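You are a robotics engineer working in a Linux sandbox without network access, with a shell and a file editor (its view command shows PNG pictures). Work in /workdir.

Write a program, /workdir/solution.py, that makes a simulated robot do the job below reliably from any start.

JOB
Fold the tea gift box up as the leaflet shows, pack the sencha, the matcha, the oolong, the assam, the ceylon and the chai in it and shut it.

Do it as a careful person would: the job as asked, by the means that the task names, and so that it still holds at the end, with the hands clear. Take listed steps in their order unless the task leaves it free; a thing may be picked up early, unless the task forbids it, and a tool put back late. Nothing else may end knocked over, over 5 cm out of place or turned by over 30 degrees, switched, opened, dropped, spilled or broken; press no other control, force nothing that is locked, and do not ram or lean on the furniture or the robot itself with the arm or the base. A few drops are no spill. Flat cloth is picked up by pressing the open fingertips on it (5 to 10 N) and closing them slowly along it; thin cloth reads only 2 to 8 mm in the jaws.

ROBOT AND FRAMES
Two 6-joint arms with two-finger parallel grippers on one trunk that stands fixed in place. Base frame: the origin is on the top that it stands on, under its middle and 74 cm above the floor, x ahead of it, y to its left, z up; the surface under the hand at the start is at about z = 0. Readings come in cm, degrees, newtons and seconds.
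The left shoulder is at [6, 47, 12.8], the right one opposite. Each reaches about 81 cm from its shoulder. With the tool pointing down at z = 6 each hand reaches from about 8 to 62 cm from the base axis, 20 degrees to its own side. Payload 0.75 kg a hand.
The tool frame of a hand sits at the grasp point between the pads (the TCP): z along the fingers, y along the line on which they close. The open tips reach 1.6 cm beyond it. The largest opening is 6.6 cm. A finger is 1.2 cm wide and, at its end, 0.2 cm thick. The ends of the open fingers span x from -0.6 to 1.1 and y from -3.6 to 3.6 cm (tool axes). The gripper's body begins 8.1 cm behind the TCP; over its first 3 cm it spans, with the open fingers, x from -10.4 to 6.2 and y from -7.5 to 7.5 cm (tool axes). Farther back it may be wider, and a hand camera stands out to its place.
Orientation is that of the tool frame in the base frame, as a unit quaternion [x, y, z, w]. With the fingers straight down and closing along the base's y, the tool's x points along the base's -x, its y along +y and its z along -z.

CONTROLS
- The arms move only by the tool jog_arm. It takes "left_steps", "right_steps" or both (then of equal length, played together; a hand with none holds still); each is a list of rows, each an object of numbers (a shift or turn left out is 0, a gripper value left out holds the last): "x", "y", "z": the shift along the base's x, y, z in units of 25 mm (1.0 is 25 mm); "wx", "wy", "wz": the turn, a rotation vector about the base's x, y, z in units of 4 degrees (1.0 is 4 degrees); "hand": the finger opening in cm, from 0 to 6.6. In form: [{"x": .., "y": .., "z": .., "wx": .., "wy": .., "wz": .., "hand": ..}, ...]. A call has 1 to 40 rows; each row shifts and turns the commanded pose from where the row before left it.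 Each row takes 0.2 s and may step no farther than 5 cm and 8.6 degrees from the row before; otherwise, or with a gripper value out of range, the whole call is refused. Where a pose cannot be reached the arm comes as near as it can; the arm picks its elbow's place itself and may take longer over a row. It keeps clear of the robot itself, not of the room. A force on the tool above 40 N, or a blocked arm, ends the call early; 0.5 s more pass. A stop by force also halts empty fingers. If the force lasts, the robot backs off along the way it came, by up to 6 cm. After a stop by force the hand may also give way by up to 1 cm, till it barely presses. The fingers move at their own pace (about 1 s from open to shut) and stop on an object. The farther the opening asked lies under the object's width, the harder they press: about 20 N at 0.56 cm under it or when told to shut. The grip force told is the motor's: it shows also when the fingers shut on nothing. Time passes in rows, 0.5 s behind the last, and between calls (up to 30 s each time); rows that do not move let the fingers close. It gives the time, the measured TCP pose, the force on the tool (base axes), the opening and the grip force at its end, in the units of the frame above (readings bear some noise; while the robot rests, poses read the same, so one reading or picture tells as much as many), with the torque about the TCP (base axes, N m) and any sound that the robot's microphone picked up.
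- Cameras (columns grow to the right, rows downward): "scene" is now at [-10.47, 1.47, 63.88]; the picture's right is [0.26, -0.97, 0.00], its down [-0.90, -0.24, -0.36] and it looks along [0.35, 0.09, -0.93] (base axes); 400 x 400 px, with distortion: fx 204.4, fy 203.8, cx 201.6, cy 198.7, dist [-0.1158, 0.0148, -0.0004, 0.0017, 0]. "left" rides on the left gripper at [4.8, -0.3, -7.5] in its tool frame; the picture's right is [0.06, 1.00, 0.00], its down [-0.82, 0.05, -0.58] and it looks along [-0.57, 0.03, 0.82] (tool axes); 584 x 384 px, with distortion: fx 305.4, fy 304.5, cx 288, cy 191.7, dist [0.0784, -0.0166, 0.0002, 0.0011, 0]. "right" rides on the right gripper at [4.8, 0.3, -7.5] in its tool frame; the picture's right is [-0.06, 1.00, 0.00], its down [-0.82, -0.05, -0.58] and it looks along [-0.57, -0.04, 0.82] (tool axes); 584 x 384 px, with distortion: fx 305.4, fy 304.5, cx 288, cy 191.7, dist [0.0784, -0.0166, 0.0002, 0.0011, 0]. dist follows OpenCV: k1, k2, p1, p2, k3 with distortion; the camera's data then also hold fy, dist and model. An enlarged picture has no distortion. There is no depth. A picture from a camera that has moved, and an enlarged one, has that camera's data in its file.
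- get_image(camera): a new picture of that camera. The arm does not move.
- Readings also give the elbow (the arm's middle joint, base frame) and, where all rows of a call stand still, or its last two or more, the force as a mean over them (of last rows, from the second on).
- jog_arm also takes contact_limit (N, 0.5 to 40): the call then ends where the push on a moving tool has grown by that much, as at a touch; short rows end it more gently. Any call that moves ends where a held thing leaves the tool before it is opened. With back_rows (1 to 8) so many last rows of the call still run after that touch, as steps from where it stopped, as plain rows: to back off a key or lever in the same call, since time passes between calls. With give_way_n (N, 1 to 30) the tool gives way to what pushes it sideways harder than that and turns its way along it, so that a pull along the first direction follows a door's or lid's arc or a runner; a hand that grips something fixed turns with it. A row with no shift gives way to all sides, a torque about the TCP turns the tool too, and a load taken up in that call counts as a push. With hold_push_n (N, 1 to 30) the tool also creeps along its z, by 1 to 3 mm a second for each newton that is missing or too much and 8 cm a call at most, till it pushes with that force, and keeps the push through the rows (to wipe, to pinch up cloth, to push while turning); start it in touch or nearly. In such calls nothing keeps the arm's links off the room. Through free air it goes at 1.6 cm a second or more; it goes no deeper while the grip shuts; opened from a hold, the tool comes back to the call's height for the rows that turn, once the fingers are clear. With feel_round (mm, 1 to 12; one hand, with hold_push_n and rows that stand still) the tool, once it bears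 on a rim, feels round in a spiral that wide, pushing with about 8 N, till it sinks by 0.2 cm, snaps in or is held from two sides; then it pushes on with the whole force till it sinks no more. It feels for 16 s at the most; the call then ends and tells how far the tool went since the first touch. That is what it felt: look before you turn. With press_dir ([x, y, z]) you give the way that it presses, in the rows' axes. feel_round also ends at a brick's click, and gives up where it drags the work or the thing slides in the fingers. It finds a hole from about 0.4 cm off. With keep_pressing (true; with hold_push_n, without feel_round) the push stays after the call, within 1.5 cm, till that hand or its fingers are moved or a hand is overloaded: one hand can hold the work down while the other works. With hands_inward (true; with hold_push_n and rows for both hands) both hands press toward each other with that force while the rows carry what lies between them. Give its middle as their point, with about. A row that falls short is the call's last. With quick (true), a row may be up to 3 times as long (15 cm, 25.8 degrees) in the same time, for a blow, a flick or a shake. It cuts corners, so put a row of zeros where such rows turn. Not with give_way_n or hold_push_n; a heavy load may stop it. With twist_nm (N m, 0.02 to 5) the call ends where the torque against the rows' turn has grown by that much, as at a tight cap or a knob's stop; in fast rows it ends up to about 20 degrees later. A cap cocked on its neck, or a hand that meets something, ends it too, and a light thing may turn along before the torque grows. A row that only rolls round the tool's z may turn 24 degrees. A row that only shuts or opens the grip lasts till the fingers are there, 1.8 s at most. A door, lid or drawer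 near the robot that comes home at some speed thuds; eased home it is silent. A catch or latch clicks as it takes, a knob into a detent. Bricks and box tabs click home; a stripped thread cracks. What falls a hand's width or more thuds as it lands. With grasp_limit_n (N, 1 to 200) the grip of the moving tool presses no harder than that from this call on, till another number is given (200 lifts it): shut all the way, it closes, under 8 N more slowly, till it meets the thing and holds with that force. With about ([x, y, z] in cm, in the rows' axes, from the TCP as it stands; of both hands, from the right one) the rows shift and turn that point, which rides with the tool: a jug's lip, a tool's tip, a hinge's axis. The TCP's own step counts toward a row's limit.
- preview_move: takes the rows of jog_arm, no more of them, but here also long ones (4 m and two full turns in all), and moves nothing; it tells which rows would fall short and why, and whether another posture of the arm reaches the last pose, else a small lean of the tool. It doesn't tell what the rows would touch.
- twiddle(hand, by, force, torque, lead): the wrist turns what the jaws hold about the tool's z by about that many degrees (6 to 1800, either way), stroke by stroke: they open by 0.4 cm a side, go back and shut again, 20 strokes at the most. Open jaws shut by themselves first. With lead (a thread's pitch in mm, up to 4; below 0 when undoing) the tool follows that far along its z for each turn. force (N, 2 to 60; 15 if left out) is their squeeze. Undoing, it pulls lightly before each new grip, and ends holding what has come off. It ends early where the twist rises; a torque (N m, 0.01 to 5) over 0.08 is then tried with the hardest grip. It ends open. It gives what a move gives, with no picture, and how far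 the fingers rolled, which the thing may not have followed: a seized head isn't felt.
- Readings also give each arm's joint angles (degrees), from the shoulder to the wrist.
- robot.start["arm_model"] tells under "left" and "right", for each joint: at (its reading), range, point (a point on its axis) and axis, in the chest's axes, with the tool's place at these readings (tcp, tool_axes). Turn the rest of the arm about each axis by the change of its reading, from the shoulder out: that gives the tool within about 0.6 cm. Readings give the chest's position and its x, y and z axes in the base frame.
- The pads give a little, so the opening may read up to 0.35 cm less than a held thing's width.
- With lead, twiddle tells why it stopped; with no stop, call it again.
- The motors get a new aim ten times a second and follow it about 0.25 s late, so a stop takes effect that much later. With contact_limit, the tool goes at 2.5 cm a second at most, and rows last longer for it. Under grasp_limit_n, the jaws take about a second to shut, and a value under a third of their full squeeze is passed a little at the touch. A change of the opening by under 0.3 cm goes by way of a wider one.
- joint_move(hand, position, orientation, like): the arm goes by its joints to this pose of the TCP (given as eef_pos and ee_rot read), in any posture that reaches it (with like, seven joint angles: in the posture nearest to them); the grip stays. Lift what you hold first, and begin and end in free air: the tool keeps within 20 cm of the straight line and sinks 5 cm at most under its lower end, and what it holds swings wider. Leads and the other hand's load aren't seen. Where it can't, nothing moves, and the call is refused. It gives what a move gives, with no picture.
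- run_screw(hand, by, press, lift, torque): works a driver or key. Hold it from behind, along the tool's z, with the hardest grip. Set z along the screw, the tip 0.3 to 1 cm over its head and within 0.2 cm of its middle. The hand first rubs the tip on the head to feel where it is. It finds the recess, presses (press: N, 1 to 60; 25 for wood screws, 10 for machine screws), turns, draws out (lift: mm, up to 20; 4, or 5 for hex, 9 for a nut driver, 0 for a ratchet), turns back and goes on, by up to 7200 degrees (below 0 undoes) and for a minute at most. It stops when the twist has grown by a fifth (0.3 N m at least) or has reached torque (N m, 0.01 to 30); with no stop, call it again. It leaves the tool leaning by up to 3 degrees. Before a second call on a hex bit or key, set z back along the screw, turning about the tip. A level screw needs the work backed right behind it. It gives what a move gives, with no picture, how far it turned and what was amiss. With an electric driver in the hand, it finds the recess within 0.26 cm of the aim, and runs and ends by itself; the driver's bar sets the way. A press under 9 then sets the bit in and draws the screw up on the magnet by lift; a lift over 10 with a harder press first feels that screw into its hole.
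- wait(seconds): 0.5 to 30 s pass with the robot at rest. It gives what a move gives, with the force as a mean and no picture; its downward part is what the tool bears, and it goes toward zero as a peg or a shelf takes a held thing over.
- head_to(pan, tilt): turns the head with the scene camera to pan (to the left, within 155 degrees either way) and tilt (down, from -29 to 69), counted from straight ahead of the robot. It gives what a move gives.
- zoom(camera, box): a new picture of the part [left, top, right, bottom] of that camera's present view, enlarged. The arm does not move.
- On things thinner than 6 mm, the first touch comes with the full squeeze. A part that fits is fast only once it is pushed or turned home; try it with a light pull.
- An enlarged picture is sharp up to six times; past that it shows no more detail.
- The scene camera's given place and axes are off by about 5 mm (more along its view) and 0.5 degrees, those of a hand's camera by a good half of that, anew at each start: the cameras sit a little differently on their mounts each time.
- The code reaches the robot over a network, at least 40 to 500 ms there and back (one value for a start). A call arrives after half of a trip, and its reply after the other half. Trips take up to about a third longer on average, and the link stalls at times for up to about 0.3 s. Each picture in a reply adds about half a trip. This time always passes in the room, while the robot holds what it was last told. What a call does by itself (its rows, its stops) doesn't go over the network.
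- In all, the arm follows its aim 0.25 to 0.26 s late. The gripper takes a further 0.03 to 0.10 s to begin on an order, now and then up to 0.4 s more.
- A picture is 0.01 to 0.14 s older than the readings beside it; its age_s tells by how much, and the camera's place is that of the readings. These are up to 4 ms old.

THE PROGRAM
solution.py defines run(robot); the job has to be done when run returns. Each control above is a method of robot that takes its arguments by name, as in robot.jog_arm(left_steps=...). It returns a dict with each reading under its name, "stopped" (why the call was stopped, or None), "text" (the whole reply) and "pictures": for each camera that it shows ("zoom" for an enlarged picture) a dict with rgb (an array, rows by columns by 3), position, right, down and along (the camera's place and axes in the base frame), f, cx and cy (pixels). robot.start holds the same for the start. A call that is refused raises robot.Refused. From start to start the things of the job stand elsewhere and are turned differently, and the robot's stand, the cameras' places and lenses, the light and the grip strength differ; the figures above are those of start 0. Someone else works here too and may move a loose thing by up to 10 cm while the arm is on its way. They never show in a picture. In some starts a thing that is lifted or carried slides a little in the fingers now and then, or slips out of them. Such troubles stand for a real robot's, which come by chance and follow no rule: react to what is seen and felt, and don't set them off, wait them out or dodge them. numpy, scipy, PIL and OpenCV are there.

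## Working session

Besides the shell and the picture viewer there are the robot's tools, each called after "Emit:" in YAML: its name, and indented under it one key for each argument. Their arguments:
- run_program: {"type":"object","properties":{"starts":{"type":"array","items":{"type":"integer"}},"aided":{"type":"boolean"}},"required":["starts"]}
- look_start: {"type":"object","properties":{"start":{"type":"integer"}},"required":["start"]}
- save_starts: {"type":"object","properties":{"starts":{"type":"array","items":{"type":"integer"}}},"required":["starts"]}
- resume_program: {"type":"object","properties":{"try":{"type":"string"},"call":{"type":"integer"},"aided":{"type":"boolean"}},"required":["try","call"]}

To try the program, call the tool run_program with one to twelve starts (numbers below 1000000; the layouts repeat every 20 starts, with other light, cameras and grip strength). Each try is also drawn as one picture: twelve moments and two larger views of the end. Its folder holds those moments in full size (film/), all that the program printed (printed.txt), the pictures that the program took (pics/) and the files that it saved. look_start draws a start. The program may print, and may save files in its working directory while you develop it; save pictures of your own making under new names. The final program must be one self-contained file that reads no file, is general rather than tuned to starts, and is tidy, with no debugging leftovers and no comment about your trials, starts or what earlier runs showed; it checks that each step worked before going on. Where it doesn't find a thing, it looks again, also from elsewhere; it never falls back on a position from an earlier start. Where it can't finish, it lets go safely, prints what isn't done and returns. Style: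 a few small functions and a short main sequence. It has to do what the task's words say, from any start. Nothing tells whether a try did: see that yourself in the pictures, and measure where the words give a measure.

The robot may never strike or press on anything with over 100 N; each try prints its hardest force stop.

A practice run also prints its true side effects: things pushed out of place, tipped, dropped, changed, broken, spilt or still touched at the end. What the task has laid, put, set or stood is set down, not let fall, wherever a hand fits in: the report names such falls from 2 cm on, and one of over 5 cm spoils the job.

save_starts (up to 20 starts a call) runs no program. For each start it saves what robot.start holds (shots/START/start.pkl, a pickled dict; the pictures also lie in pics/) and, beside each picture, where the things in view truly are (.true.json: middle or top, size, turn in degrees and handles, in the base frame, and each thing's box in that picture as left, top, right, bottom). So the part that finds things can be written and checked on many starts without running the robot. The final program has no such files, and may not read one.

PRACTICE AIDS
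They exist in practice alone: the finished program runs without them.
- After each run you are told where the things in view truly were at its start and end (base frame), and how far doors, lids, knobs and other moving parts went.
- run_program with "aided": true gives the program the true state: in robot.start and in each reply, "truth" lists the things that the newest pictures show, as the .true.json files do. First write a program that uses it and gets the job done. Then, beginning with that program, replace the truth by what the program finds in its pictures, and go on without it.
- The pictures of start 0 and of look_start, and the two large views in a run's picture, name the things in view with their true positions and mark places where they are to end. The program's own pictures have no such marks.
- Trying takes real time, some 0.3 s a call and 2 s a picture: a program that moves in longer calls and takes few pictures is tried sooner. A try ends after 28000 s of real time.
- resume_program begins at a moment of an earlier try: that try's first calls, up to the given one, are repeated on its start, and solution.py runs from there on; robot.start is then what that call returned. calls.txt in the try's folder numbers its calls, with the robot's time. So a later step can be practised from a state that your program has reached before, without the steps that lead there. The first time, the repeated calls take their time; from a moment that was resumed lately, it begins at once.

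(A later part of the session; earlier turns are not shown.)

```bash
cd /workdir && sed -n 1,330p job.py
```

```text
# ---------------------------------------------------------------- handling the card

OTHER = {"left": "right", "right": "left"}
FORK = 3.2  # the jaws' opening when one finger goes under the card
ANY = (-90, 180)


def arc(start, end, gap=10):
    return np.linspace(start, end, int(np.ceil(abs(end - start) / gap)) + 1)


def aside(st, hand):
    """The way of a hand to its waiting place, where it hides nothing."""
    return st.over(hand, st.finger(hand, np.array([24, 5 + 29 * SIDE[hand], 12]), 15, 30))


def park(st):
    st.move({hand: aside(st, hand) for hand in SIDE})


def let_go(st, hand, at=None, back=4.5, opening=2.6):
    at = st.arms[hand].goal if at is None else at
    return [Leg(at, width=opening)] * 3 + [Leg(pose(-back * at[:3, 2]) @ at, step=2)]


def back_off(st, first):
    """Takes the hands off the card, one after the other, wherever they are."""
    for hand in (first, OTHER[first]):
        with suppress(Failure):
            st.move({hand: let_go(st, hand, back=7.5, opening=np.clip(st.arms[hand].width + 2, FORK, OPEN))})
    park(st)


def repeat(st, step, hand, wanted):
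    """Does a step till a look finds these panels within their wanted angles."""
    for _ in range(3):
        try:
            step(st, hand)
        except Failure:
            back_off(st, hand)
        st.look(wanted, moved=0.7)
        if all(low <= st.box[panel] <= high for panel, (low, high) in wanted.items()):
            return
    raise Failure(f"the {next(iter(wanted))} panel won't fold")


def hold_down(st, hand, x, y, ways=None, force=20, tilt=25):
    """Pins the card to the table with the shut fingers, while the other hand goes its way."""
    arm = st.arms[hand]
    down = st.finger(hand, st.spot(hand, x, y, CARD), tilt, 35, -12)
    if arm.push.any() and np.linalg.norm(between(arm.goal, down)[:3]) < 1.5:
        return st.move(ways or {})
    way = st.over(hand, pose(1.2 * UP) @ down, width=0) + [Leg(down, step=0.6), Leg(down, -0.55 * force * UP)]
    st.move({hand: way, **(ways or {})})
    missing = force - arm.force[2]
    if missing > 4:
        st.move({hand: [Leg(down, arm.push - 0.6 * missing * UP)]})


def fork(st, hand, point, tilt=45, swing=32):
    """The pose of a leaning hand with its lower fingertip at the point."""
    return st.finger(hand, point, tilt, swing, offset=np.copysign(FORK / 2, tilt))


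def behind(at, frame, depth):
    """Sets the shut fingers against the back of a panel whose edge they pass by that depth."""
    hull = [(x + slope * d, y * (0.2 + 0.42 * d), TIP[2] - d)
            for x, slope in ((-0.1, -0.32), (0.88, 0.17)) for y in (1, -1) for d in (0, depth)]
    return pose(-carry(np.linalg.inv(frame) @ at, hull)[:, 2].max() * frame[:3, 2]) @ at


def grip_pose(st, hand, panel, spot, inward, twist=45, **angles):
    """The pose of a hand whose fingers point `inward` over a panel's edge and end at the spot (both in the flat blank).

    Of its two ways round, it is the one nearer to that twist."""
    frame = st.frame(panel, **angles)
    jaws = turn(UP, st.box["yaw"] - SIDE[hand] * twist)[:, 1]
    return hand_pose(carry(frame, (*spot, CARD / 2)), frame[:3, :3] @ (*inward, 0), frame[:3, 2] * np.sign(frame[:3, 2] @ jaws))


def pinch(st, hand, grip, ways=None, opening=3.6):
    way = st.over(hand, pose(-4 * grip[:3, 2]) @ grip, width=opening) + [Leg(grip, step=1.2)]
    st.move({hand: way, **(ways or {})}, free=True)
    st.move({hand: [Leg(grip, width=0)] * 3})


def pinch_side(st, hand, x=0):
    """Takes hold of a standing side from above, while the other hand goes aside."""
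    grip = grip_pose(st, hand, f"{hand} side", (x, SIDE[hand] * 10.5), (-0.1 * x, -SIDE[hand]))
    pinch(st, hand, grip, {OTHER[hand]: aside(st, OTHER[hand])})


def bending(st, hand, panel, stages):
    """The way of a hand that holds a panel and takes it through these stages, each a set of creases' angles."""
    held = np.linalg.inv(st.frame(panel)) @ st.arms[hand].goal
    return [Leg(st.frame(panel, **angles) @ held, step=1) for angles in stages]


def swung(st, hand, point, axis, angle):
    """The way of a hand that swings what it holds about a line, given in the box's axes."""
    line = carry(st.frame(), point), st.frame()[:3, :3] @ axis
    return [Leg(turn_about(*line, a) @ st.arms[hand].goal, step=1.5) for a in arc(0, angle, 6)]


def slip_under(st, hand, under, lift, width=FORK):
    """The other hand lifts the card along the way `lift`, and lowers it again once this finger is under it."""
    other = OTHER[hand]
    before = pose(-4 * under[:3, 2] * (1, 1, 0.4)) @ under
    st.move({other: lift, hand: st.over(hand, before, 7, width)})
    st.settle(hand, 0.25)
    st.move({hand: [Leg(under, step=0.8)]})
    st.move({other: lift[::-1]})


def fold_over(st, hand, panel, spot, most, force=0, swing=32, tilts=(45, 25, 20), first=None):
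    """The finger at this spot under a panel presses it over that far and holds it; it springs back by a good third.

    With `first` (an x and a swing) the finger starts elsewhere, and slides to the spot once the panel is up."""
    way, last = [], (spot[0], swing)
    for angle in arc(max(12, st.box[panel] - 5), most):
        x, swing = (np.interp(angle, (50, 85), ends) for ends in zip(first or last, last))
        frame = st.frame(panel, **{panel: angle})
        at = fork(st, hand, carry(frame, (x, SIDE[hand] * spot[1], -0.25)), np.interp(angle, (45, 100, 160), tilts), swing)
        way.append(Leg(at, step=0.7, width=FORK))
    st.move({hand: way + [Leg(at, force * frame[:3, 2])] * 14})
    if PEEKS: st.box_view(); trace(st, 'held', [hand])
    st.move({hand: [Leg(pose(-at[:3, 2] * (7, 7, 4.8)) @ at, step=1.2)]})


# ---------------------------------------------------------------- the sides and their ears


def get_ready(st):
    """Finds the blank, and learns from it how the cameras and the arms truly stand."""
    st.box.update(find_blank(st.overview))
    st.move({hand: [Leg(st.finger(hand, st.spot(hand, -3, 18, 14), 10, 15))] for hand in SIDE}, free=True)
    loose, spread = {"x": 0.7, "y": 0.7, "yaw": 2.0}, np.diag([0.01, 0.01, 0.8, 0.01, 0.01, 0.01]) ** 2
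    st.box, st.scene_shift, _, _ = fit_box(st.box_view(), st.box, loose, spread)
    st.flat = st.frame()
    for x, y, z, tilt, swing, twist in ((-6, 11, 10, 10, 15, 15), (-4, 11, 6, 15, 40, 75), (-3, 11, 5, 35, 30, 20)):
        st.move({hand: [Leg(st.finger(hand, st.spot(hand, x, y, z), tilt, swing, twist))] for hand in SIDE}, free=True)
        for hand in SIDE:
            st.calibrate(hand)


def pin_floor(st, hand, ways=None):
    hold_down(st, hand, 3.5, 2.6, ways, 27)


def beside_ear(st, hand):
    return fork(st, hand, st.spot(hand, 11.8, 13.8, 1.5), swing=45)


def lift_ear(st, hand):
    """Bends a back ear off the table by the friction of a fingertip that pushes on its edge."""
    s, side, ear = SIDE[hand], f"{hand} side", f"{hand} back ear"
    edge, out = np.array([10.5, s * 11.86, 0]), unit([1, s * 1.85, 0])

    def at(point):
        return st.finger(hand, point, 20, 28.4, offset=OPEN / 2)

    floor = st.frame()
    pin_floor(st, OTHER[hand], {hand: st.over(hand, at(carry(floor, edge + 0.5 * out + UP)), width=OPEN)})
    st.calibrate(hand)
    st.move({hand: [Leg(at(carry(floor, edge + 0.45 * out + 0.05 * UP)), step=0.3),
                    Leg(at(carry(floor, edge - 0.1 * out)), -floor[:3, :3] @ out * 8, 0.3)]})
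    touch = carry(np.linalg.inv(floor), st.arms[hand].tip(s * OPEN / 2))
    frames = [st.frame(ear, **{side: a, ear: b}) for a, b in ((0, 0), (6, 16), (7, 30), (7, 42))]
    force = 23 if st.box[ear] < 3 else 12
    st.move({hand: [Leg(at(carry(f, touch + 0.2 * UP) - 0.2 * UP), -force * f[:3, :3] @ out, 0.25) for f in frames]})
    st.move({hand: [Leg(pose(floor[:3, :3] @ out * 1.5) @ st.arms[hand].goal, step=0.5),
                    Leg(beside_ear(st, hand), width=FORK)]}, free=True)
    st.box[ear] = 15


def wedge_side(st, hand):
    """Slides a fingertip under a raised ear to the side's corner, and bends the side up from there."""
    if st.box[f"{hand} back ear"] < 6:
        repeat(st, lift_ear, hand, {f"{hand} back ear": (6, 60)})
    pin_floor(st, OTHER[hand], {hand: st.over(hand, beside_ear(st, hand), width=FORK)})
    st.calibrate(hand)
    path = ((10.9, 12.9, 0.1), (9.4, 11.6, 0.05), (5.8, 11.5, 0.1))
    st.move({hand: [Leg(fork(st, hand, st.spot(hand, *point), swing=45), step=0.5) for point in path]})
    fold_over(st, hand, f"{hand} side", (1.5, 11.45), 95, first=(5.3, 45))
    st.box[f"{hand} side"] = 45


def straighten_ear(st, hand):
    ear, side = f"{hand} back ear", f"{hand} side"
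    pin_floor(st, OTHER[hand])
    pinch(st, hand, grip_pose(st, hand, ear, (9.2, SIDE[hand] * 10.7), (0, -SIDE[hand]), 0))
    way = bending(st, hand, ear, [{side: a, ear: b} for a, b in ((70, 5), (86, 0), *[(86, -22)] * 4, (70, 0))])
    st.move({hand: way + let_go(st, hand, way[-1].pose)})
    st.box[ear] = 0


def fold_side(st, hand):
    """Gets a finger under a side that is off the table, and presses it over on the floor."""
    side = f"{hand} side"
    pin_floor(st, OTHER[hand])
    st.look([side])
    _, y, z = carry(np.linalg.inv(st.frame()) @ st.frame(side), (0, SIDE[hand] * 12.5, 0))
    y, z = abs(y), max(z - 1.1, 0.55)
    outside = fork(st, hand, st.spot(hand, 1, y + 1.8, z))
    st.move({hand: st.over(hand, pose(2 * UP) @ outside, 5, FORK) + [Leg(outside, step=1.5)]}, free=True)
    st.settle(hand, 0.2)
    st.move({hand: [Leg(fork(st, hand, st.spot(hand, 1, y - 0.4, z)), step=0.7)]})
    fold_over(st, hand, side, (1, 11.55), 151, 6)
    st.move({hand: aside(st, hand)})
    st.box.update({side: 82, f"{hand} front ear": -25, f"{hand} back ear": -25})


def shift_box(st, hand, back):
    """Slides the box, by the side that the hand holds, clear of the trunk and that far back from the leaflet."""
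    def drawn_back(frame):
        flap = carry(np.linalg.inv(st.flat) @ frame, [(27, 6, 0), (27, -6, 0)])[:, 0].max()
        return pose((27 - back - flap, 0, 0)) @ frame

    y, yaw = 15.5, -15
    held = np.linalg.inv(st.frame()) @ st.arms[hand].goal
    frames = [drawn_back(st.frame(y=st.box["y"] + t * (y - st.box["y"]), yaw=st.box["yaw"] + t * (yaw - st.box["yaw"])))
              for t in (0, 0.5, 1)]
    st.move({hand: [Leg(frame @ held, step=1.2) for frame in frames]})
    st.box.update(x=frames[-1][0, 3], y=y, yaw=yaw)


def seesaw(st, hand):
    """Pins a flat side to the table while the other hand swings the floor up, so that it stands up a little after."""
    other = OTHER[hand]
    pinch_side(st, other)
    shift_box(st, other, 1.7)
    st.look(moved=0.7)
    hold_down(st, hand, 0, 9.8, tilt=37)
    way = swung(st, other, (0, SIDE[hand] * 8.15, CARD / 2), (SIDE[other], 0, 0), 46)
    st.move({other: way + way[-1:] * 6})
    st.move({hand: [Leg(pose(UP * 1.2) @ st.arms[hand].goal), Leg(fork(st, hand, st.spot(hand, 4.5, 15, 3.5)), width=FORK)]})
    st.move({other: way[::-1]})
    st.box[f"{hand} side"] = 19
    st.look([f"{hand} side"], moved=0.7)
    shift_box(st, other, 1.4)
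    st.move({other: let_go(st, other)})


def fold_front_ear(st, hand):
    """Pinches a front ear from above and twists it in, well past the square."""
    ear, side = f"{hand} front ear", f"{hand} side"
    hold_down(st, OTHER[hand], 14, 4)
    st.look([side, ear])
    st.move({hand: st.over(hand, st.finger(hand, st.spot(hand, -8, 8.3, 7.5), 10, 90, 179))}, free=True)
    st.box[side] = min(st.box[side] + 8, 88)
    pinch(st, hand, grip_pose(st, hand, ear, (-9.2, SIDE[hand] * 10.7), (-0.17, -SIDE[hand]), 180 - st.box[ear]))
    way = bending(st, hand, ear, [{side: 88, ear: a} for a in (*arc(st.box[ear], 150, 14), *[150] * 8, *arc(150, 92, 14))])
    st.move({hand: way + let_go(st, hand, way[-1].pose)})
    st.move({hand: aside(st, hand)})
    st.box.update({side: 80, ear: 83})


def sweep_back_ear(st, hand):
    """Pushes a back ear round till it lies against its side; it springs back to the square."""
    ear = f"{hand} back ear"
    frames = [st.frame(ear, **{ear: angle}) for angle in arc(-50, 176, 12)]
    way = [Leg(behind(st.finger(hand, carry(f, (9.4, SIDE[hand] * 10.6, 0)), 12, 30), f, 1.8), step=0.9) for f in frames]
    hold_down(st, OTHER[hand], 0, 3, {hand: st.over(hand, pose(3 * UP) @ way[0].pose, width=0)})
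    st.settle(hand, 0.2)
    st.move({hand: way + way[-1:] * 8 + way[:-5:-1] + [Leg(pose(4.5 * UP) @ way[-4].pose, step=1.5)]})
    park(st)
    st.box[ear] = 94


# ---------------------------------------------------------------- the front wall


def raise_front(st, hand):
    """Raises the front wall, and creases the rim above it by a twist of the pinched inner wall."""
    other = OTHER[hand]
    pinch_side(st, other)
    lift = [Leg(pose(st.frame()[:3, :3] @ (0, SIDE[hand] * z ** 2 / 30, z)) @ st.arms[other].goal, step=1.2)
            for z in (0, 1.2, 2.4, 3.6)]
    slip_under(st, hand, fork(st, hand, st.spot(hand, -15.2, 2.5, 0.4), -45, 90), lift)
    st.move({other: let_go(st, other)})
    hold_down(st, other, 8.5, 4)
    way = []
    for angle in arc(10, 90):
        point = carry(st.frame("front", front=angle), (np.interp(angle, (60, 90), (-14.8, -13)), SIDE[hand] * 4.2, -0.1))
        way.append(Leg(fork(st, hand, point, np.interp(angle, (45, 90), (-45, -8)), 90), step=0.8))
    st.move({hand: way})
    grips = [pose(slack * UP) @ grip_pose(st, hand, "rim", (-11.25, SIDE[hand] * 4.2), (1, 0), 90, front=a, rim=b)
             for a, b, slack in ((88, 0, 0), (92, 28, 0.1), (75, 40, 0.3), (55, 56, 0.3), (30, 82, 0.3), (45, 50, 0.3))]
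    st.move({hand: [Leg(pose(st.frame()[:3, 0] * 1.2) @ grips[0], step=0.8), Leg(grips[0], step=0.4, width=0)] + [Leg(grips[0])] * 3})
    way = [Leg(grip, step=0.6) for grip in grips]
    st.move({hand: way[:-1] + way[-2:-1] * 8 + way[-1:] + let_go(st, hand, grips[-1], 7.5)})
    st.move({hand: aside(st, hand)})
    st.box.update(front=43, rim=37)


def across_wall(st, hand, x, z, tilt, lean=20, offset=0.0):
    """The pose of a hand whose jaws lie across the front wall; it leans along the wall toward its own side."""
    tip = st.spot(hand, x, 4.4, z)
    return turn_about(tip, st.frame()[:3, 0], -SIDE[hand] * lean) @ st.finger(hand, tip, tilt, 90, offset=offset)


def astride(st, hand, front, roll, height=None):
    """The hand with one fingertip on the inner wall as it rolls over, the other at that height on the front wall."""
    frame = np.linalg.inv(st.frame()) @ st.frame("inner", front=front, rim=min(roll, 96), inner=max(roll - 96, 0))
    inner = carry(frame, (-15.35, 0, -0.1))
    outer = inner - (3.4, 0, 2.8) if height is None else np.array([-6.8, 0, height])
    (x, _, z), (dx, _, dz) = outer, inner - outer
    width = np.hypot(dx, dz)
    at = across_wall(st, hand, x, z, -np.degrees(np.arctan2(dz, dx)), np.interp(roll, (80, 150), (0, 20)), -width / 2)
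    return Leg(at, -UP * 4 * np.sin(np.radians(roll)), 0.5, width - 0.4 * roll / 180 * (height is not None))


def roll_front(st, hand):
    """One finger rolls the inner wall over the ears while the other backs the front wall; then the jaws close on both."""
    arm, other = st.arms[hand], OTHER[hand]
    st.clicks = 0
    pinch_side(st, other, 3.5)
    st.move({other: bending(st, other, f"{other} side", [{f"{other} side": 90}])})
    st.box[f"{other} side"] = 90
    st.look(["front", "rim"])
    front, roll = st.box["front"], st.box["rim"] + st.box["inner"]
    start = astride(st, hand, front - 10, roll - 15)
    stages = [(front, roll), (65, max(roll, 48)), (85, max(roll, 55))]
    stages += [(90, *stage) for stage in ((75, 4.0), (90, 3.7), (105, 3.3), (120, 2.8), (135, 2.3), (150, 1.9)) if stage[0] > roll]
    st.move({hand: st.over(hand, start.pose, 9, start.width) + [astride(st, hand, *stage) for stage in stages]})
    for rock in (7, 12, 16):
        z = carry(np.linalg.inv(st.frame()), arm.tip())[2] + 0.1
        way = [Leg(across_wall(st, hand, x, z, tilt), step=0.3, width=0)
```

```bash
cd /workdir && sed -n 330,600p job.py; cat dbg.py e2.py vw.py
```

```text
        way = [Leg(across_wall(st, hand, x, z, tilt), step=0.3, width=0)
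               for x, tilt in ((-5.8, 10), (-6.1, 2), (-6.3, -rock), (-6.3, -rock), (-6.3, 0))]
        st.move({hand: way + way[-1:] * 2})  # rocking lifts the tabs over the floor
        if arm.width < 1.15:
            return lock_front(st, hand)
        st.move({hand: [Leg(arm.goal, width=2.8)] * 2 + [astride(st, hand, 90, 150, 2.0)]})
    raise Failure("the inner wall doesn't come down")


def lock_front(st, hand):
    """The other hand presses on the rim while this one loosens and renews its grip, till the tabs click home."""
    shut, other = st.arms[hand].goal, OTHER[hand]
    st.box.update({name: 90 for name in NAMES if name in ("front", "rim", "inner") or name.endswith(("side", "front ear"))})
    st.move({other: let_go(st, other)})
    st.move({other: aside(st, other)})
    for force in (16, 20, 24):
        if st.clicks < 2:
            st.look(moved=0.5)
            press = st.finger(other, st.spot(hand, -6.2, -4.5, 4.7), 35, 38)
            st.move({other: st.over(other, pose(1.8 * UP) @ press, 8, 0)}, free=True)
            st.settle(other)
            st.move({other: [Leg(press, -force * UP, 0.5)]})
            st.move({hand: [Leg(shut, width=1.3)] * 4 + [Leg(shut, width=0)] * 4})
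            st.move({other: [Leg(pose(4 * UP) @ press)]})
            st.move({other: aside(st, other)})
    if not st.clicks:
        raise Failure("the tabs don't click home")
    st.move({hand: let_go(st, hand)})
    st.move({hand: aside(st, hand)})


# ---------------------------------------------------------------- the back wall and the lid


def pushing_lid(st, hand, edge, stages):
    """The way of a hand that pushes the lid from behind near that edge; a stage gives its two creases' angles."""
    way = []
    for back, lid in stages:
        frame = st.frame("lid", back=back, lid=lid)
        spot = carry(frame, (np.interp(lid, (0, 45), (17.5, 19.5)), SIDE[hand] * (edge - 1.7), 0))
        at = st.finger(hand, spot, np.interp(back + lid, (70, 160), (50, 25)), 22)
        way.append(Leg(behind(at, frame, 2.4), frame[:3, 2] * np.interp(back, (20, 90), (0, 2)), 1.2))
    return way


def raise_back(st, hand):
    """Tips the box to get under the lid, and raises the back wall by it; then slides the box to where both hands reach."""
    other = OTHER[hand]
    grip = grip_pose(st, other, f"{other} front ear", (-9.6, SIDE[other] * 10.8), (-0.36, -SIDE[other]), 90)
    pinch(st, other, grip, {hand: aside(st, hand)})
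    way = pushing_lid(st, hand, 11.3, [(back, 0) for back in arc(18, 98)])
    slip_under(st, hand, way[0].pose, swung(st, other, (-6.8, 0, 0), (0, -1, 0), 15), 0)
    st.move({hand: way + way[-1:] * 8 + way[:0:-1] + [Leg(pose(st.frame()[:3, 1] * 5 * SIDE[hand]) @ way[1].pose)]})
    place = {"x": 13.4, "y": 10, "yaw": -5}
    way = bending(st, other, "floor", [place])
    st.move({other: way + let_go(st, other, way[-1].pose)})
    park(st)
    st.box.update(place, back=37)


def fold_flap(st, hand):
    """Twists the flap up while laying the lid down, and presses it over. Left short of the square, it wedges the lid shut."""
    hold_down(st, OTHER[hand], 1, 2.6)
    pinch(st, hand, grip_pose(st, hand, "flap", (25.3, SIDE[hand] * 4), (-1, -SIDE[hand] * 0.4), 90))
    stages = [{"back": t * st.box["back"], "lid": 0, "flap": 100 * (1 - t)} for t in np.linspace(1, 0, 8)]
    st.move({hand: bending(st, hand, "flap", stages)})
    st.box.update(stages[-1])
    hold_down(st, OTHER[hand], 12.6, 6.2, tilt=35)
    fold_over(st, hand, "flap", (26, 4), 140, 0, 90, (5, 5, 20))
    park(st)
    st.box.update(back=14, flap=73)


def fold_wing(st, hand):
    """A finger goes under the wing; the other hand pins the lid, and the wing is pressed over on it."""
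    wing = f"{hand} wing"
    outside, under = (fork(st, hand, st.spot(hand, 16.8, y, 0.5)) for y in (12.8, 10.4))
    st.move({hand: st.over(hand, outside, width=FORK)}, free=True)
    st.settle(hand, 0.2)
    st.move({hand: [Leg(under, step=0.8)]})
    hold_down(st, OTHER[hand], 15, 3)
    st.box["back"] = 0
    fold_over(st, hand, wing, (16.8, 10.35), 174, 5)
    park(st)
    st.box.update({"back": 14, wing: 89})


def shut_lid(st, hand):
    """The hand pushes the lid over. The other pins the front wall at first, then tucks the flap in."""
    arm, other = st.arms[hand], OTHER[hand]

    def on_lid(lids):
        return pushing_lid(st, hand, 7.7, [(90, lid) for lid in lids])

    def on_flap(lid, flap, depth):
        frame = st.frame("flap", back=90, lid=lid, flap=flap)
        at = st.finger(other, carry(frame, (23.4 + depth, SIDE[other] * 2.5, 0)), 48, -80, 10)
        return Leg(behind(at, frame, 0), step=0.6)

    def check_free():
        if np.linalg.norm(between(arm.goal, arm.tool)[:3]) > 1.6:
            raise Failure("the lid catches on a wall")

    lid = np.clip(st.box["lid"] - 8, 0, 45)
    way = pushing_lid(st, hand, 7.7, [(back, lid) for back in arc(max(st.box["back"] - 5, 16), 90)]) + on_lid(arc(lid, 58))
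    pin = st.finger(other, st.spot(other, -6.0, 3.5, 5.13), 42, -80, 10)
    beside = pose(4 * SIDE[hand] * st.frame()[:3, 1] + 0.5 * UP) @ way[0].pose
    st.move({other: st.over(other, pose(1.2 * UP) @ pin, width=0), hand: st.over(hand, beside, width=0)}, free=True)
    st.settle(other)
    st.move({other: [Leg(pin, step=0.6), Leg(pin, -9 * UP)]})
    st.move({hand: way})
    check_free()
    st.move({other: [Leg(pose(-6 * pin[:3, 2]) @ pin, step=1.5), on_flap(57, 25, 2.2)], hand: on_lid([60])}, free=True)
    st.settle(hand, 0.25)
    if PEEKS: st.box_view(); trace(st, 'before flap')
    st.move({other: [on_flap(58, flap, 2.0) for flap in arc(50, 128)]})
    if PEEKS: st.box_view(); trace(st, 'flap pushed')
    lids = arc(63, 78, 3)
    st.move({other: [on_flap(lid, 132, np.interp(lid, (63, 78), (2.2, 1.7))) for lid in lids], hand: on_lid(lids)})
    st.move({hand: on_lid([83])})
    st.move({other: [Leg(pose(-4 * pin[:3, 2]) @ st.arms[other].goal, step=1)]})
    check_free()
    home = on_lid([90])[0]
    st.move({hand: [home._replace(step=0.3)] + [home._replace(push=-6 * UP)] * 12})
    st.move({hand: [Leg(pose(4 * UP) @ home.pose, step=0.5)]})
    park(st)
    st.box.update(back=90, lid=90, flap=90)


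# ---------------------------------------------------------------- packing

PLACES = [(x, y) for y in (4.5, 0, -4.5) for x in (-2.15, 2.45)]
WALLS = [(x, y, 0) for x in np.linspace(-6, 6.3, 13) for y in (8.15, -8.15)] + [
    (x, y, 0) for x in (-6, 6.3) for y in np.linspace(-8, 8, 17)]


def survey(st):
    """Looks where the box and the tins are."""
    park(st)
    st.look(["back"])
    middle, reach = np.array([15, 8, 0]), 32
    view = st.scene_view(middle + reach * np.array([[-0.6, -1, 0], [-0.6, 1, 0], [0.6, -1, 0], [0.6, 1, 0]]))
    return name_tins(find_discs(view, middle, reach)[:14])


def is_packed(st, foot):
    return np.linalg.norm(carry(np.linalg.inv(st.frame()), foot)[:2] - PLACES, axis=1).min() < 1.1


def room(st, points, others):
    """How far each point is from the nearest of the other tins."""
    return np.min([np.full(len(points), 9.0)] + [np.linalg.norm(points[:, :2] - foot[:2], axis=1) - TIN_WIDTH / 2 for foot in others], 0)


def free_place(st, hand, others):
    """Where the next tin is to stand: the free place nearest to the hand's side, a little off it if neighbours crowd it."""
    places = carry(st.frame(), [(x, SIDE[hand] * y, CARD) for x, y in PLACES])
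    place = places[np.argmax(np.minimum(room(st, places, others), 1))]
    shifts = np.array([(x, y, 0) for x in np.linspace(-0.6, 0.6, 7) for y in np.linspace(-0.6, 0.6, 7)])
    merit = np.minimum(room(st, place + shifts, others), 2.6) - 0.3 * np.linalg.norm(shifts, axis=1)
    return place + shifts[merit.argmax()]


def over_tin(st, hand, foot, twist=45):
    """The pose of the upright hand at a tin that stands on that point."""
    return st.finger(hand, foot + 0.65 * UP, 0, 0, twist)


def roomy_grip(st, hand, foot, others):
    """The twist and the opening that keep the fingers best clear of the tin's neighbours and of the walls."""
    def merit(choice):
        twist, opening = choice
        fingers = carry(over_tin(st, hand, foot, twist), [(x, s * (opening / 2 + 0.6), 0) for x in (-0.5, 1.1) for s in (1, -1)])
        to_walls = np.linalg.norm(fingers[:, None, :2] - carry(st.frame(), WALLS)[:, :2], axis=2).min() - 0.9
        return min(room(st, fingers, others).min(), to_walls, (opening - TIN_WIDTH) / 2) - abs(twist - 45) / 1000

    return max(((twist, opening) for twist in range(-30, 121, 15) for opening in (4.6, 5.1, 5.6)), key=merit)


def pick_tin(st, hand, foot, others):
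    """Takes hold of the tin that the hand's camera finds near that point."""
    arm = st.arms[hand]
    twist, opening = roomy_grip(st, hand, foot, others)
    st.move({hand: st.over(hand, pose(3 * UP) @ over_tin(st, hand, foot, twist), 8, opening)}, free=True)
    near = [seen for roundness, seen, _ in find_discs(st.hand_view(hand), foot, 5, foot[2] + TIN_HEIGHT)
            if roundness > 0.35 and np.linalg.norm(seen - foot) < 1.8]
    if not near:
        raise Failure("the tin is gone")
    grip = over_tin(st, hand, near[0], twist)
    st.move({hand: [Leg(grip, step=1.2)]}, free=True)
    st.move({hand: [Leg(grip, width=0)] * 3})
    if not 3.2 < arm.width < 4.1:
        raise Failure("the tin isn't in the jaws")


def set_tin_down(st, hand, place):
    """Carries the tin over the wall and lowers it; where it meets a neighbour, it tries a little beside."""
    arm = st.arms[hand]
    st.move({hand: [Leg(pose(5.4 * UP) @ arm.goal, step=2)]}, free=True, laden=True)
    st.move({hand: st.over(hand, pose(5.2 * UP) @ over_tin(st, hand, place), 0)}, free=True, laden=True)
    for shift in ((0, 0, 0), (0, 0.5, 0), (0, -0.5, 0), (0.5, 0, 0), (-0.5, 0, 0)):
        down = over_tin(st, hand, place + shift)
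        st.move({hand: [Leg(pose(2.7 * UP) @ down, step=1.2)]}, free=True, laden=True)
        st.settle(hand, 0.2)
        st.move({hand: [Leg(pose(0.6 * UP) @ down, step=1), Leg(down, -3 * UP, 0.3)]}, laden=True)
        if arm.tool[2, 3] - down[2, 3] < 1.15:
            return
        st.move({hand: [Leg(pose(2.7 * UP) @ arm.goal, step=1.2)]}, laden=True)
    raise Failure("the tin finds no room")


def pack_tin(st, name, tins):
    """Packs a tin, and takes it up again till it is set down well. Gives where the tins are after that."""
    for _ in range(5):
        set_down = False
        if name in tins:
            hand = "left" if tins[name][1] > 3 else "right"
            arm, others = st.arms[hand], [foot for other, foot in tins.items() if other != name]
            try:
                pick_tin(st, hand, tins[name], others)
                set_tin_down(st, hand, free_place(st, hand, others))
                set_down = True
            except Failure:
                pass
            st.move({hand: [Leg(arm.goal, width=TIN_WIDTH + 0.6)] * 3 + [Leg(pose(6 * UP) @ arm.goal, step=1.5)]})
        tins = survey(st)
        if set_down and name in tins and is_packed(st, tins[name]):
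            return tins
    raise Failure(f"the {name} can't be packed")


# ---------------------------------------------------------------- the job


def fold_sides(st):
    ears = {hand: {f"{hand} front ear": ANY, f"{hand} back ear": ANY} for hand in SIDE}
    repeat(st, wedge_side, "left", {"left side": (20, 100), "left back ear": ANY})
    repeat(st, straighten_ear, "left", {"left back ear": (-25, 10), "left side": ANY})
    repeat(st, fold_side, "left", {"left side": (72, 110), **ears["left"]})
    repeat(st, seesaw, "right", {"right side": (12, 100)})
    repeat(st, fold_side, "right", {"right side": (72, 110), **ears["right"]})


def fold_front(st):
    for hand in ("right", "left"):
        repeat(st, fold_front_ear, hand, {f"{hand} front ear": (70, 110), f"{hand} side": ANY})
    repeat(st, raise_front, "left", {"front": (25, 95), "rim": ANY})
    repeat(st, roll_front, "left", {"front": (80, 100), "rim": ANY, "inner": ANY})


def fold_back(st):
    for hand in ("right", "left"):
        repeat(st, sweep_back_ear, hand, {f"{hand} back ear": (85, 115)})
    repeat(st, raise_back, "right", {"back": (18, 90), "lid": ANY})
    repeat(st, fold_flap, "left", {"flap": (60, 84), "back": ANY})
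    for hand in ("right", "left"):
        repeat(st, fold_wing, hand, {f"{hand} wing": (85, 110), "back": ANY})


def pack_tins(st):
    tins = survey(st)
    for name in LID_TINTS:
        tins = pack_tin(st, name, tins)


def shut_box(st):
    repeat(st, shut_lid, "right", {"lid": (85, 100), "back": (83, 100), "flap": ANY})
def draw(view,state,shift=np.eye(4),col=(255,0,0),im=None,k=1):
    if im is None: im=cv2.resize((255*(view.rgb/255.)**.7).astype(np.uint8),None,fx=k,fy=k,interpolation=cv2.INTER_CUBIC)
    place=shift@view.place
    at,n=edge_pixels(view,state,place,*visible_edges(state,place[:3,3]))
    for p in at: cv2.circle(im,tuple(np.rint((p+.5)*k-.5).astype(int)),1 if k>1 else 0,col,-1)
    return im
def true_state(truth,state=None):
    s=dict(state or {n:0. for n in NAMES[1:]})
    M={'front wall':'front','wall top':'rim','inner wall':'inner','back wall':'back','lid flap':'flap','left lid wing':'left wing','right lid wing':'right wing'}
    for t in truth or []:
        if t['name']=='tea gift box': s.update(x=t['centre'][0],y=t['centre'][1],yaw=t['yaw']+90)
        elif 'now' in t: n=t['name'][13:]; s[M.get(n,n)]=t['now']
    return s
import pickle
np.set_printoptions(precision=2,suppress=True,linewidth=200)
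def fm(v,n=2): return ','.join(f'{x:.{n}f}' for x in v)
def log(*a):
    with open('log.txt','a') as f: print(*a,file=f)
SHORT={'left side':'LS','right side':'RS','left front ear':'LFE','right front ear':'RFE','left back ear':'LBE','right back ear':'RBE','left wing':'LW','right wing':'RW'}
def brief(s,old=None): return ' '.join(f'{SHORT.get(k,k)}={v:.1f}' if k in('x','y') else f'{SHORT.get(k,k)}={v:.0f}' for k,v in s.items() if abs(v-(old or {}).get(k,0))>(.12 if k in('x','y') else 1.4 if k!='yaw' else .6))
class Spy:
    """wraps robot: counts calls, keeps truth"""
    def __init__(s,robot): s.robot=robot; s.start=robot.start; s.n=0; s.Refused=robot.Refused; s.true=true_state(robot.start.get('truth')); s.last=robot.start; s.seen={}; s.told={}; s.views=[]; s.things={}
    def __getattr__(s,name):
        def call(**kw):
            s.n+=1; r=getattr(s.robot,name)(**kw); s.last={**s.last,**r}
            s.true=true_state(r.get('truth'),s.true); s.seen={k:v for k,v in true_state(r.get('truth'),{'_':0}).items() if k!='_'}
            s.things.update({t['name']:t for t in r.get('truth') or []})
            extra=[l for l in r['text'].split('\n') if l and not l.startswith(('time_s','left','right','chest','head','stopped','stops so','taken')) and 'times; it has' not in l]
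            if 'short' in r['text'] or 'near' in r['text']: log('  TEXT',[l for l in r['text'].split('\n') if 'short' in l or 'near' in l])
            pass
            if r.get('stopped'): log('  STOP',r['stopped'][:150])
            if extra and name not in('zoom',): log('  ',str(extra)[:200])
            return r
        return call
    def news(s):
        t=brief(s.seen,s.told); 
        for k in s.seen:
            if brief({k:s.seen[k]},s.told): s.told[k]=s.seen[k]
        return t
def trace(st,label='',hands=('left','right')):
    F=np.linalg.inv(st.frame()) if 'x' in st.box else np.eye(4); out=[]
    for h in hands:
        a=st.arms[h]; out.append(f"{h[0]} {fm(carry(F,a.tip()),1)} e {fm(F[:3,:3]@(a.tip()-carry(a.goal,TIP)),1)} F {fm(F[:3,:3]@a.force,0)}"+(f" w{a.width:.1f}" if .05<a.width<6.5 else ''))
    log(f"#{st.robot.n} {st.robot.last.get('time_s',0):.0f}s {label}",' | '.join(out),'|',st.robot.news())
SNAPS={}
def snap(st):
    SNAPS[st.robot.n]=pickle.dumps(({k:v for k,v in st.__dict__.items() if k not in('robot','arms','overview') and not callable(v)},{h:a.__dict__ for h,a in st.arms.items()},st.robot.true,{k:v for k,v in st.overview.__dict__.items() if k in('place','lens','dist')}))
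TRUST=True
PEEKS=True
FINE=0
PEEK=None
def fine(n,p=None):
    global FINE,PEEK; FINE=n; PEEK=p
def peek(st,p):
    if isinstance(p,str): return st.hand_view(p)
    st.scene_view(carry(st.frame(),np.array(p[:3])+p[3]*np.array([[1,1,0],[-1,-1,0],[1,-1,0],[-1,1,0]])))
def begin(robot):
    robot=Spy(robot)
    if STATE is None or robot.start['time_s']<5:
        st=Station(robot)
    else:
        import base64
        d,arms,true,ov=pickle.loads(base64.b64decode(STATE[1])); robot.n=STATE[0]; robot.true=true
        st=Station.__new__(Station); st.clicks=0; st.__dict__.update(d); st.robot=robot; st.arms={}
        st.overview=View.__new__(View); st.overview.__dict__.update(ov,light=np.zeros((400,400)))
        for h,a in arms.items(): st.arms[h]=Arm.__new__(Arm); st.arms[h].__dict__.update(a)
    mv,cal,look,sv,hv=st.move,st.calibrate,st.look,st.scene_view,st.hand_view
    def move(ways,*a,**k):
        if FINE and len(ways)==1 and len(list(ways.values())[0])>1 and 'FAKE' not in globals():
            (h,way),=ways.items(); groups=[]
            for leg in way:
                if groups and leg is groups[-1][-1]: groups[-1].append(leg)
                else: groups.append([leg])
            groups=[sum(groups[i:i+FINE],[]) for i in range(0,len(groups),FINE)]
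            for g in groups:
                try: r=mv({h:g},*a,**(k if g is groups[-1] else {x:v for x,v in k.items() if x!='free'}))
                finally:
                    if PEEK: peek(st,PEEK)
                    trace(st,'.',[h]); snap(st)
                if r: break
            return r
        try: return mv(ways,*a,**k)
        finally: trace(st,'',list(ways)); snap(st)
    def calibrate(h):
        r=cal(h); log(f'#{robot.n} cal {h}',r[0],'shift',fm(r[1],1),'stray',fm(r[2],1)); snap(st); return r
    def truth():
        t=dict(robot.true)
        if hasattr(st,'offset'):
            for k,d in st.offset.items(): t[k]+=d
        return t
    def keep(v,kind):
        if robot.true.get('x') and not hasattr(st,'offset') and not np.allclose(st.scene_shift,np.eye(4)): st.offset={k:st.box[k]-robot.true[k] for k in('x','y','yaw')}
        robot.views.append(dict(n=robot.n,kind=kind,rgb=v.rgb,place=v.place,lens=v.lens,dist=v.dist,box=dict(st.box),true=truth(),seen=list(robot.seen),things=dict(robot.things),tools={h:(a.tool,a.width) for h,a in st.arms.items()})); return v
    def look2(*a,**k):
        before=dict(st.box); r=look(*a,**k); t=truth(); asked=list(a[0]) if a else []
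        if 'x' in t and 'FAKE' not in globals():
            robot.views[-1].update(asked=asked,moved=k.get('moved',.4),fit=dict(st.box))
            off={k:st.box[k]-t[k] for k in robot.seen}
            bad=max(abs(off.get('x',0)),abs(off.get('y',0)),abs(off.get('yaw',0))/5.5)>.45
            log(f'#{robot.n} look{" BAD" if bad else ""}',r,robot.news(),'| off',brief({k:v for k,v in off.items() if k in asked+['x','y','yaw']}),'| unseen',brief({k:st.box[k] for k in asked if k not in robot.seen}))
            if TRUST: st.box.update({k:t[k] for k in robot.seen if bad or k not in('x','y','yaw')})
        else: log(f'#{robot.n} look',r,brief(st.box))
        snap(st); return r
    st.move,st.calibrate,st.look=move,calibrate,look2
    st.scene_view=lambda p:keep(sv(p),'scene'); st.hand_view=lambda h:keep(hv(h),h)
    return st
def logged(f):
    def g(st,*a):
        tag=f.__name__+' '+' '.join(x for x in a if isinstance(x,str)); log(f'== {tag} #{st.robot.n}')
        try: return f(st,*a)
        except Failure as e: log(f'!! {tag}: {e}'); raise
    g.__name__=f.__name__; return g
for _n in 'lift_ear wedge_side straighten_ear fold_side seesaw fold_front_ear sweep_back_ear raise_front roll_front lock_front raise_back fold_flap fold_wing shut_lid pack_tin pick_tin set_tin_down back_off'.split(): globals()[_n]=logged(globals()[_n])
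_survey=survey
def survey(st):
    tins=_survey(st)
    if 'FAKE' in globals(): return fake.survey(st)
    T={k:np.array([*(np.array(st.robot.things[k]['centre'][:2])+[st.offset['x'],st.offset['y']]),0]) for k in LID_TINTS if k in st.robot.things} if hasattr(st,'offset') else {}
    bad=[k for k in T if k not in tins or np.linalg.norm(tins[k][:2]-T[k][:2])>1.2]
    log(f'#{st.robot.n} survey','BAD '+' '.join(bad) if bad else '',' '.join(f"{k[:2]}({fm(carry(np.linalg.inv(st.frame()),v)[:2],1)})" for k,v in (T or tins).items()))
    if TRUST: tins.update({k:T[k] for k in bad})
    return tins
def run(robot):
    st=begin(robot)
    try: main(st); log('DONE')
    except Failure as e: log('FAILURE',e)
    finally: pickle.dump(SNAPS,open('snaps.pkl','wb')); pickle.dump(st.robot.views,open('views.pkl','wb'))
STATE=None
def main(st):
    get_ready(st); fold_sides(st); fold_front(st); fold_back(st); pack_tins(st); shut_box(st)
"""helpers for saved views"""
import sys,pickle,glob,numpy as np,cv2,re
sys.path.insert(0,'/workdir')
def views(pat):
    out=[]
    for d in sorted(glob.glob(f'/workdir/runs/{pat}')):
        try: V=pickle.load(open(d+'/views.pkl','rb'))
        except FileNotFoundError: continue
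        steps=[(int(l.split('#')[-1]),' '.join(l.split()[1:-1])) for l in open(d+'/log.txt') if l.startswith('==')]
        for v in V:
            v['run']=d.split('/')[-1]; v['step']=([s for n,s in steps if n<v['n']] or ['ready'])[-1]; out.append(v)
    return out
def mkview(S,v):
    P=v['place']; return S.View(dict(rgb=v['rgb'],position=P[:3,3],right=P[:3,0],down=P[:3,1],along=P[:3,2],f=v['lens'][0,0],fy=v['lens'][1,1],cx=v['lens'][0,2],cy=v['lens'][1,2],dist=v['dist']))
def sheet(ims,cols,H,name='/tmp/m0.png',labels=None):
    ims=[cv2.resize(i,(H,H) if abs(i.shape[0]-i.shape[1])<60 else (int(H*i.shape[1]/i.shape[0]),H),interpolation=cv2.INTER_AREA).copy() for i in ims]
    for i,l in zip(ims,labels or []): cv2.putText(i,l,(3,12),0,.42,(255,255,0),1)
    rows=[np.hstack(ims[i:i+cols]) for i in range(0,len(ims),cols)]; W=max(r.shape[1] for r in rows)
    cv2.imwrite(name,np.vstack([np.pad(r,((0,0),(0,W-r.shape[1]),(0,0))) for r in rows])[:,:,::-1])
def bright(rgb): return (255*np.clip(rgb/np.percentile(rgb,99),0,1)**.8).astype(np.uint8)
```

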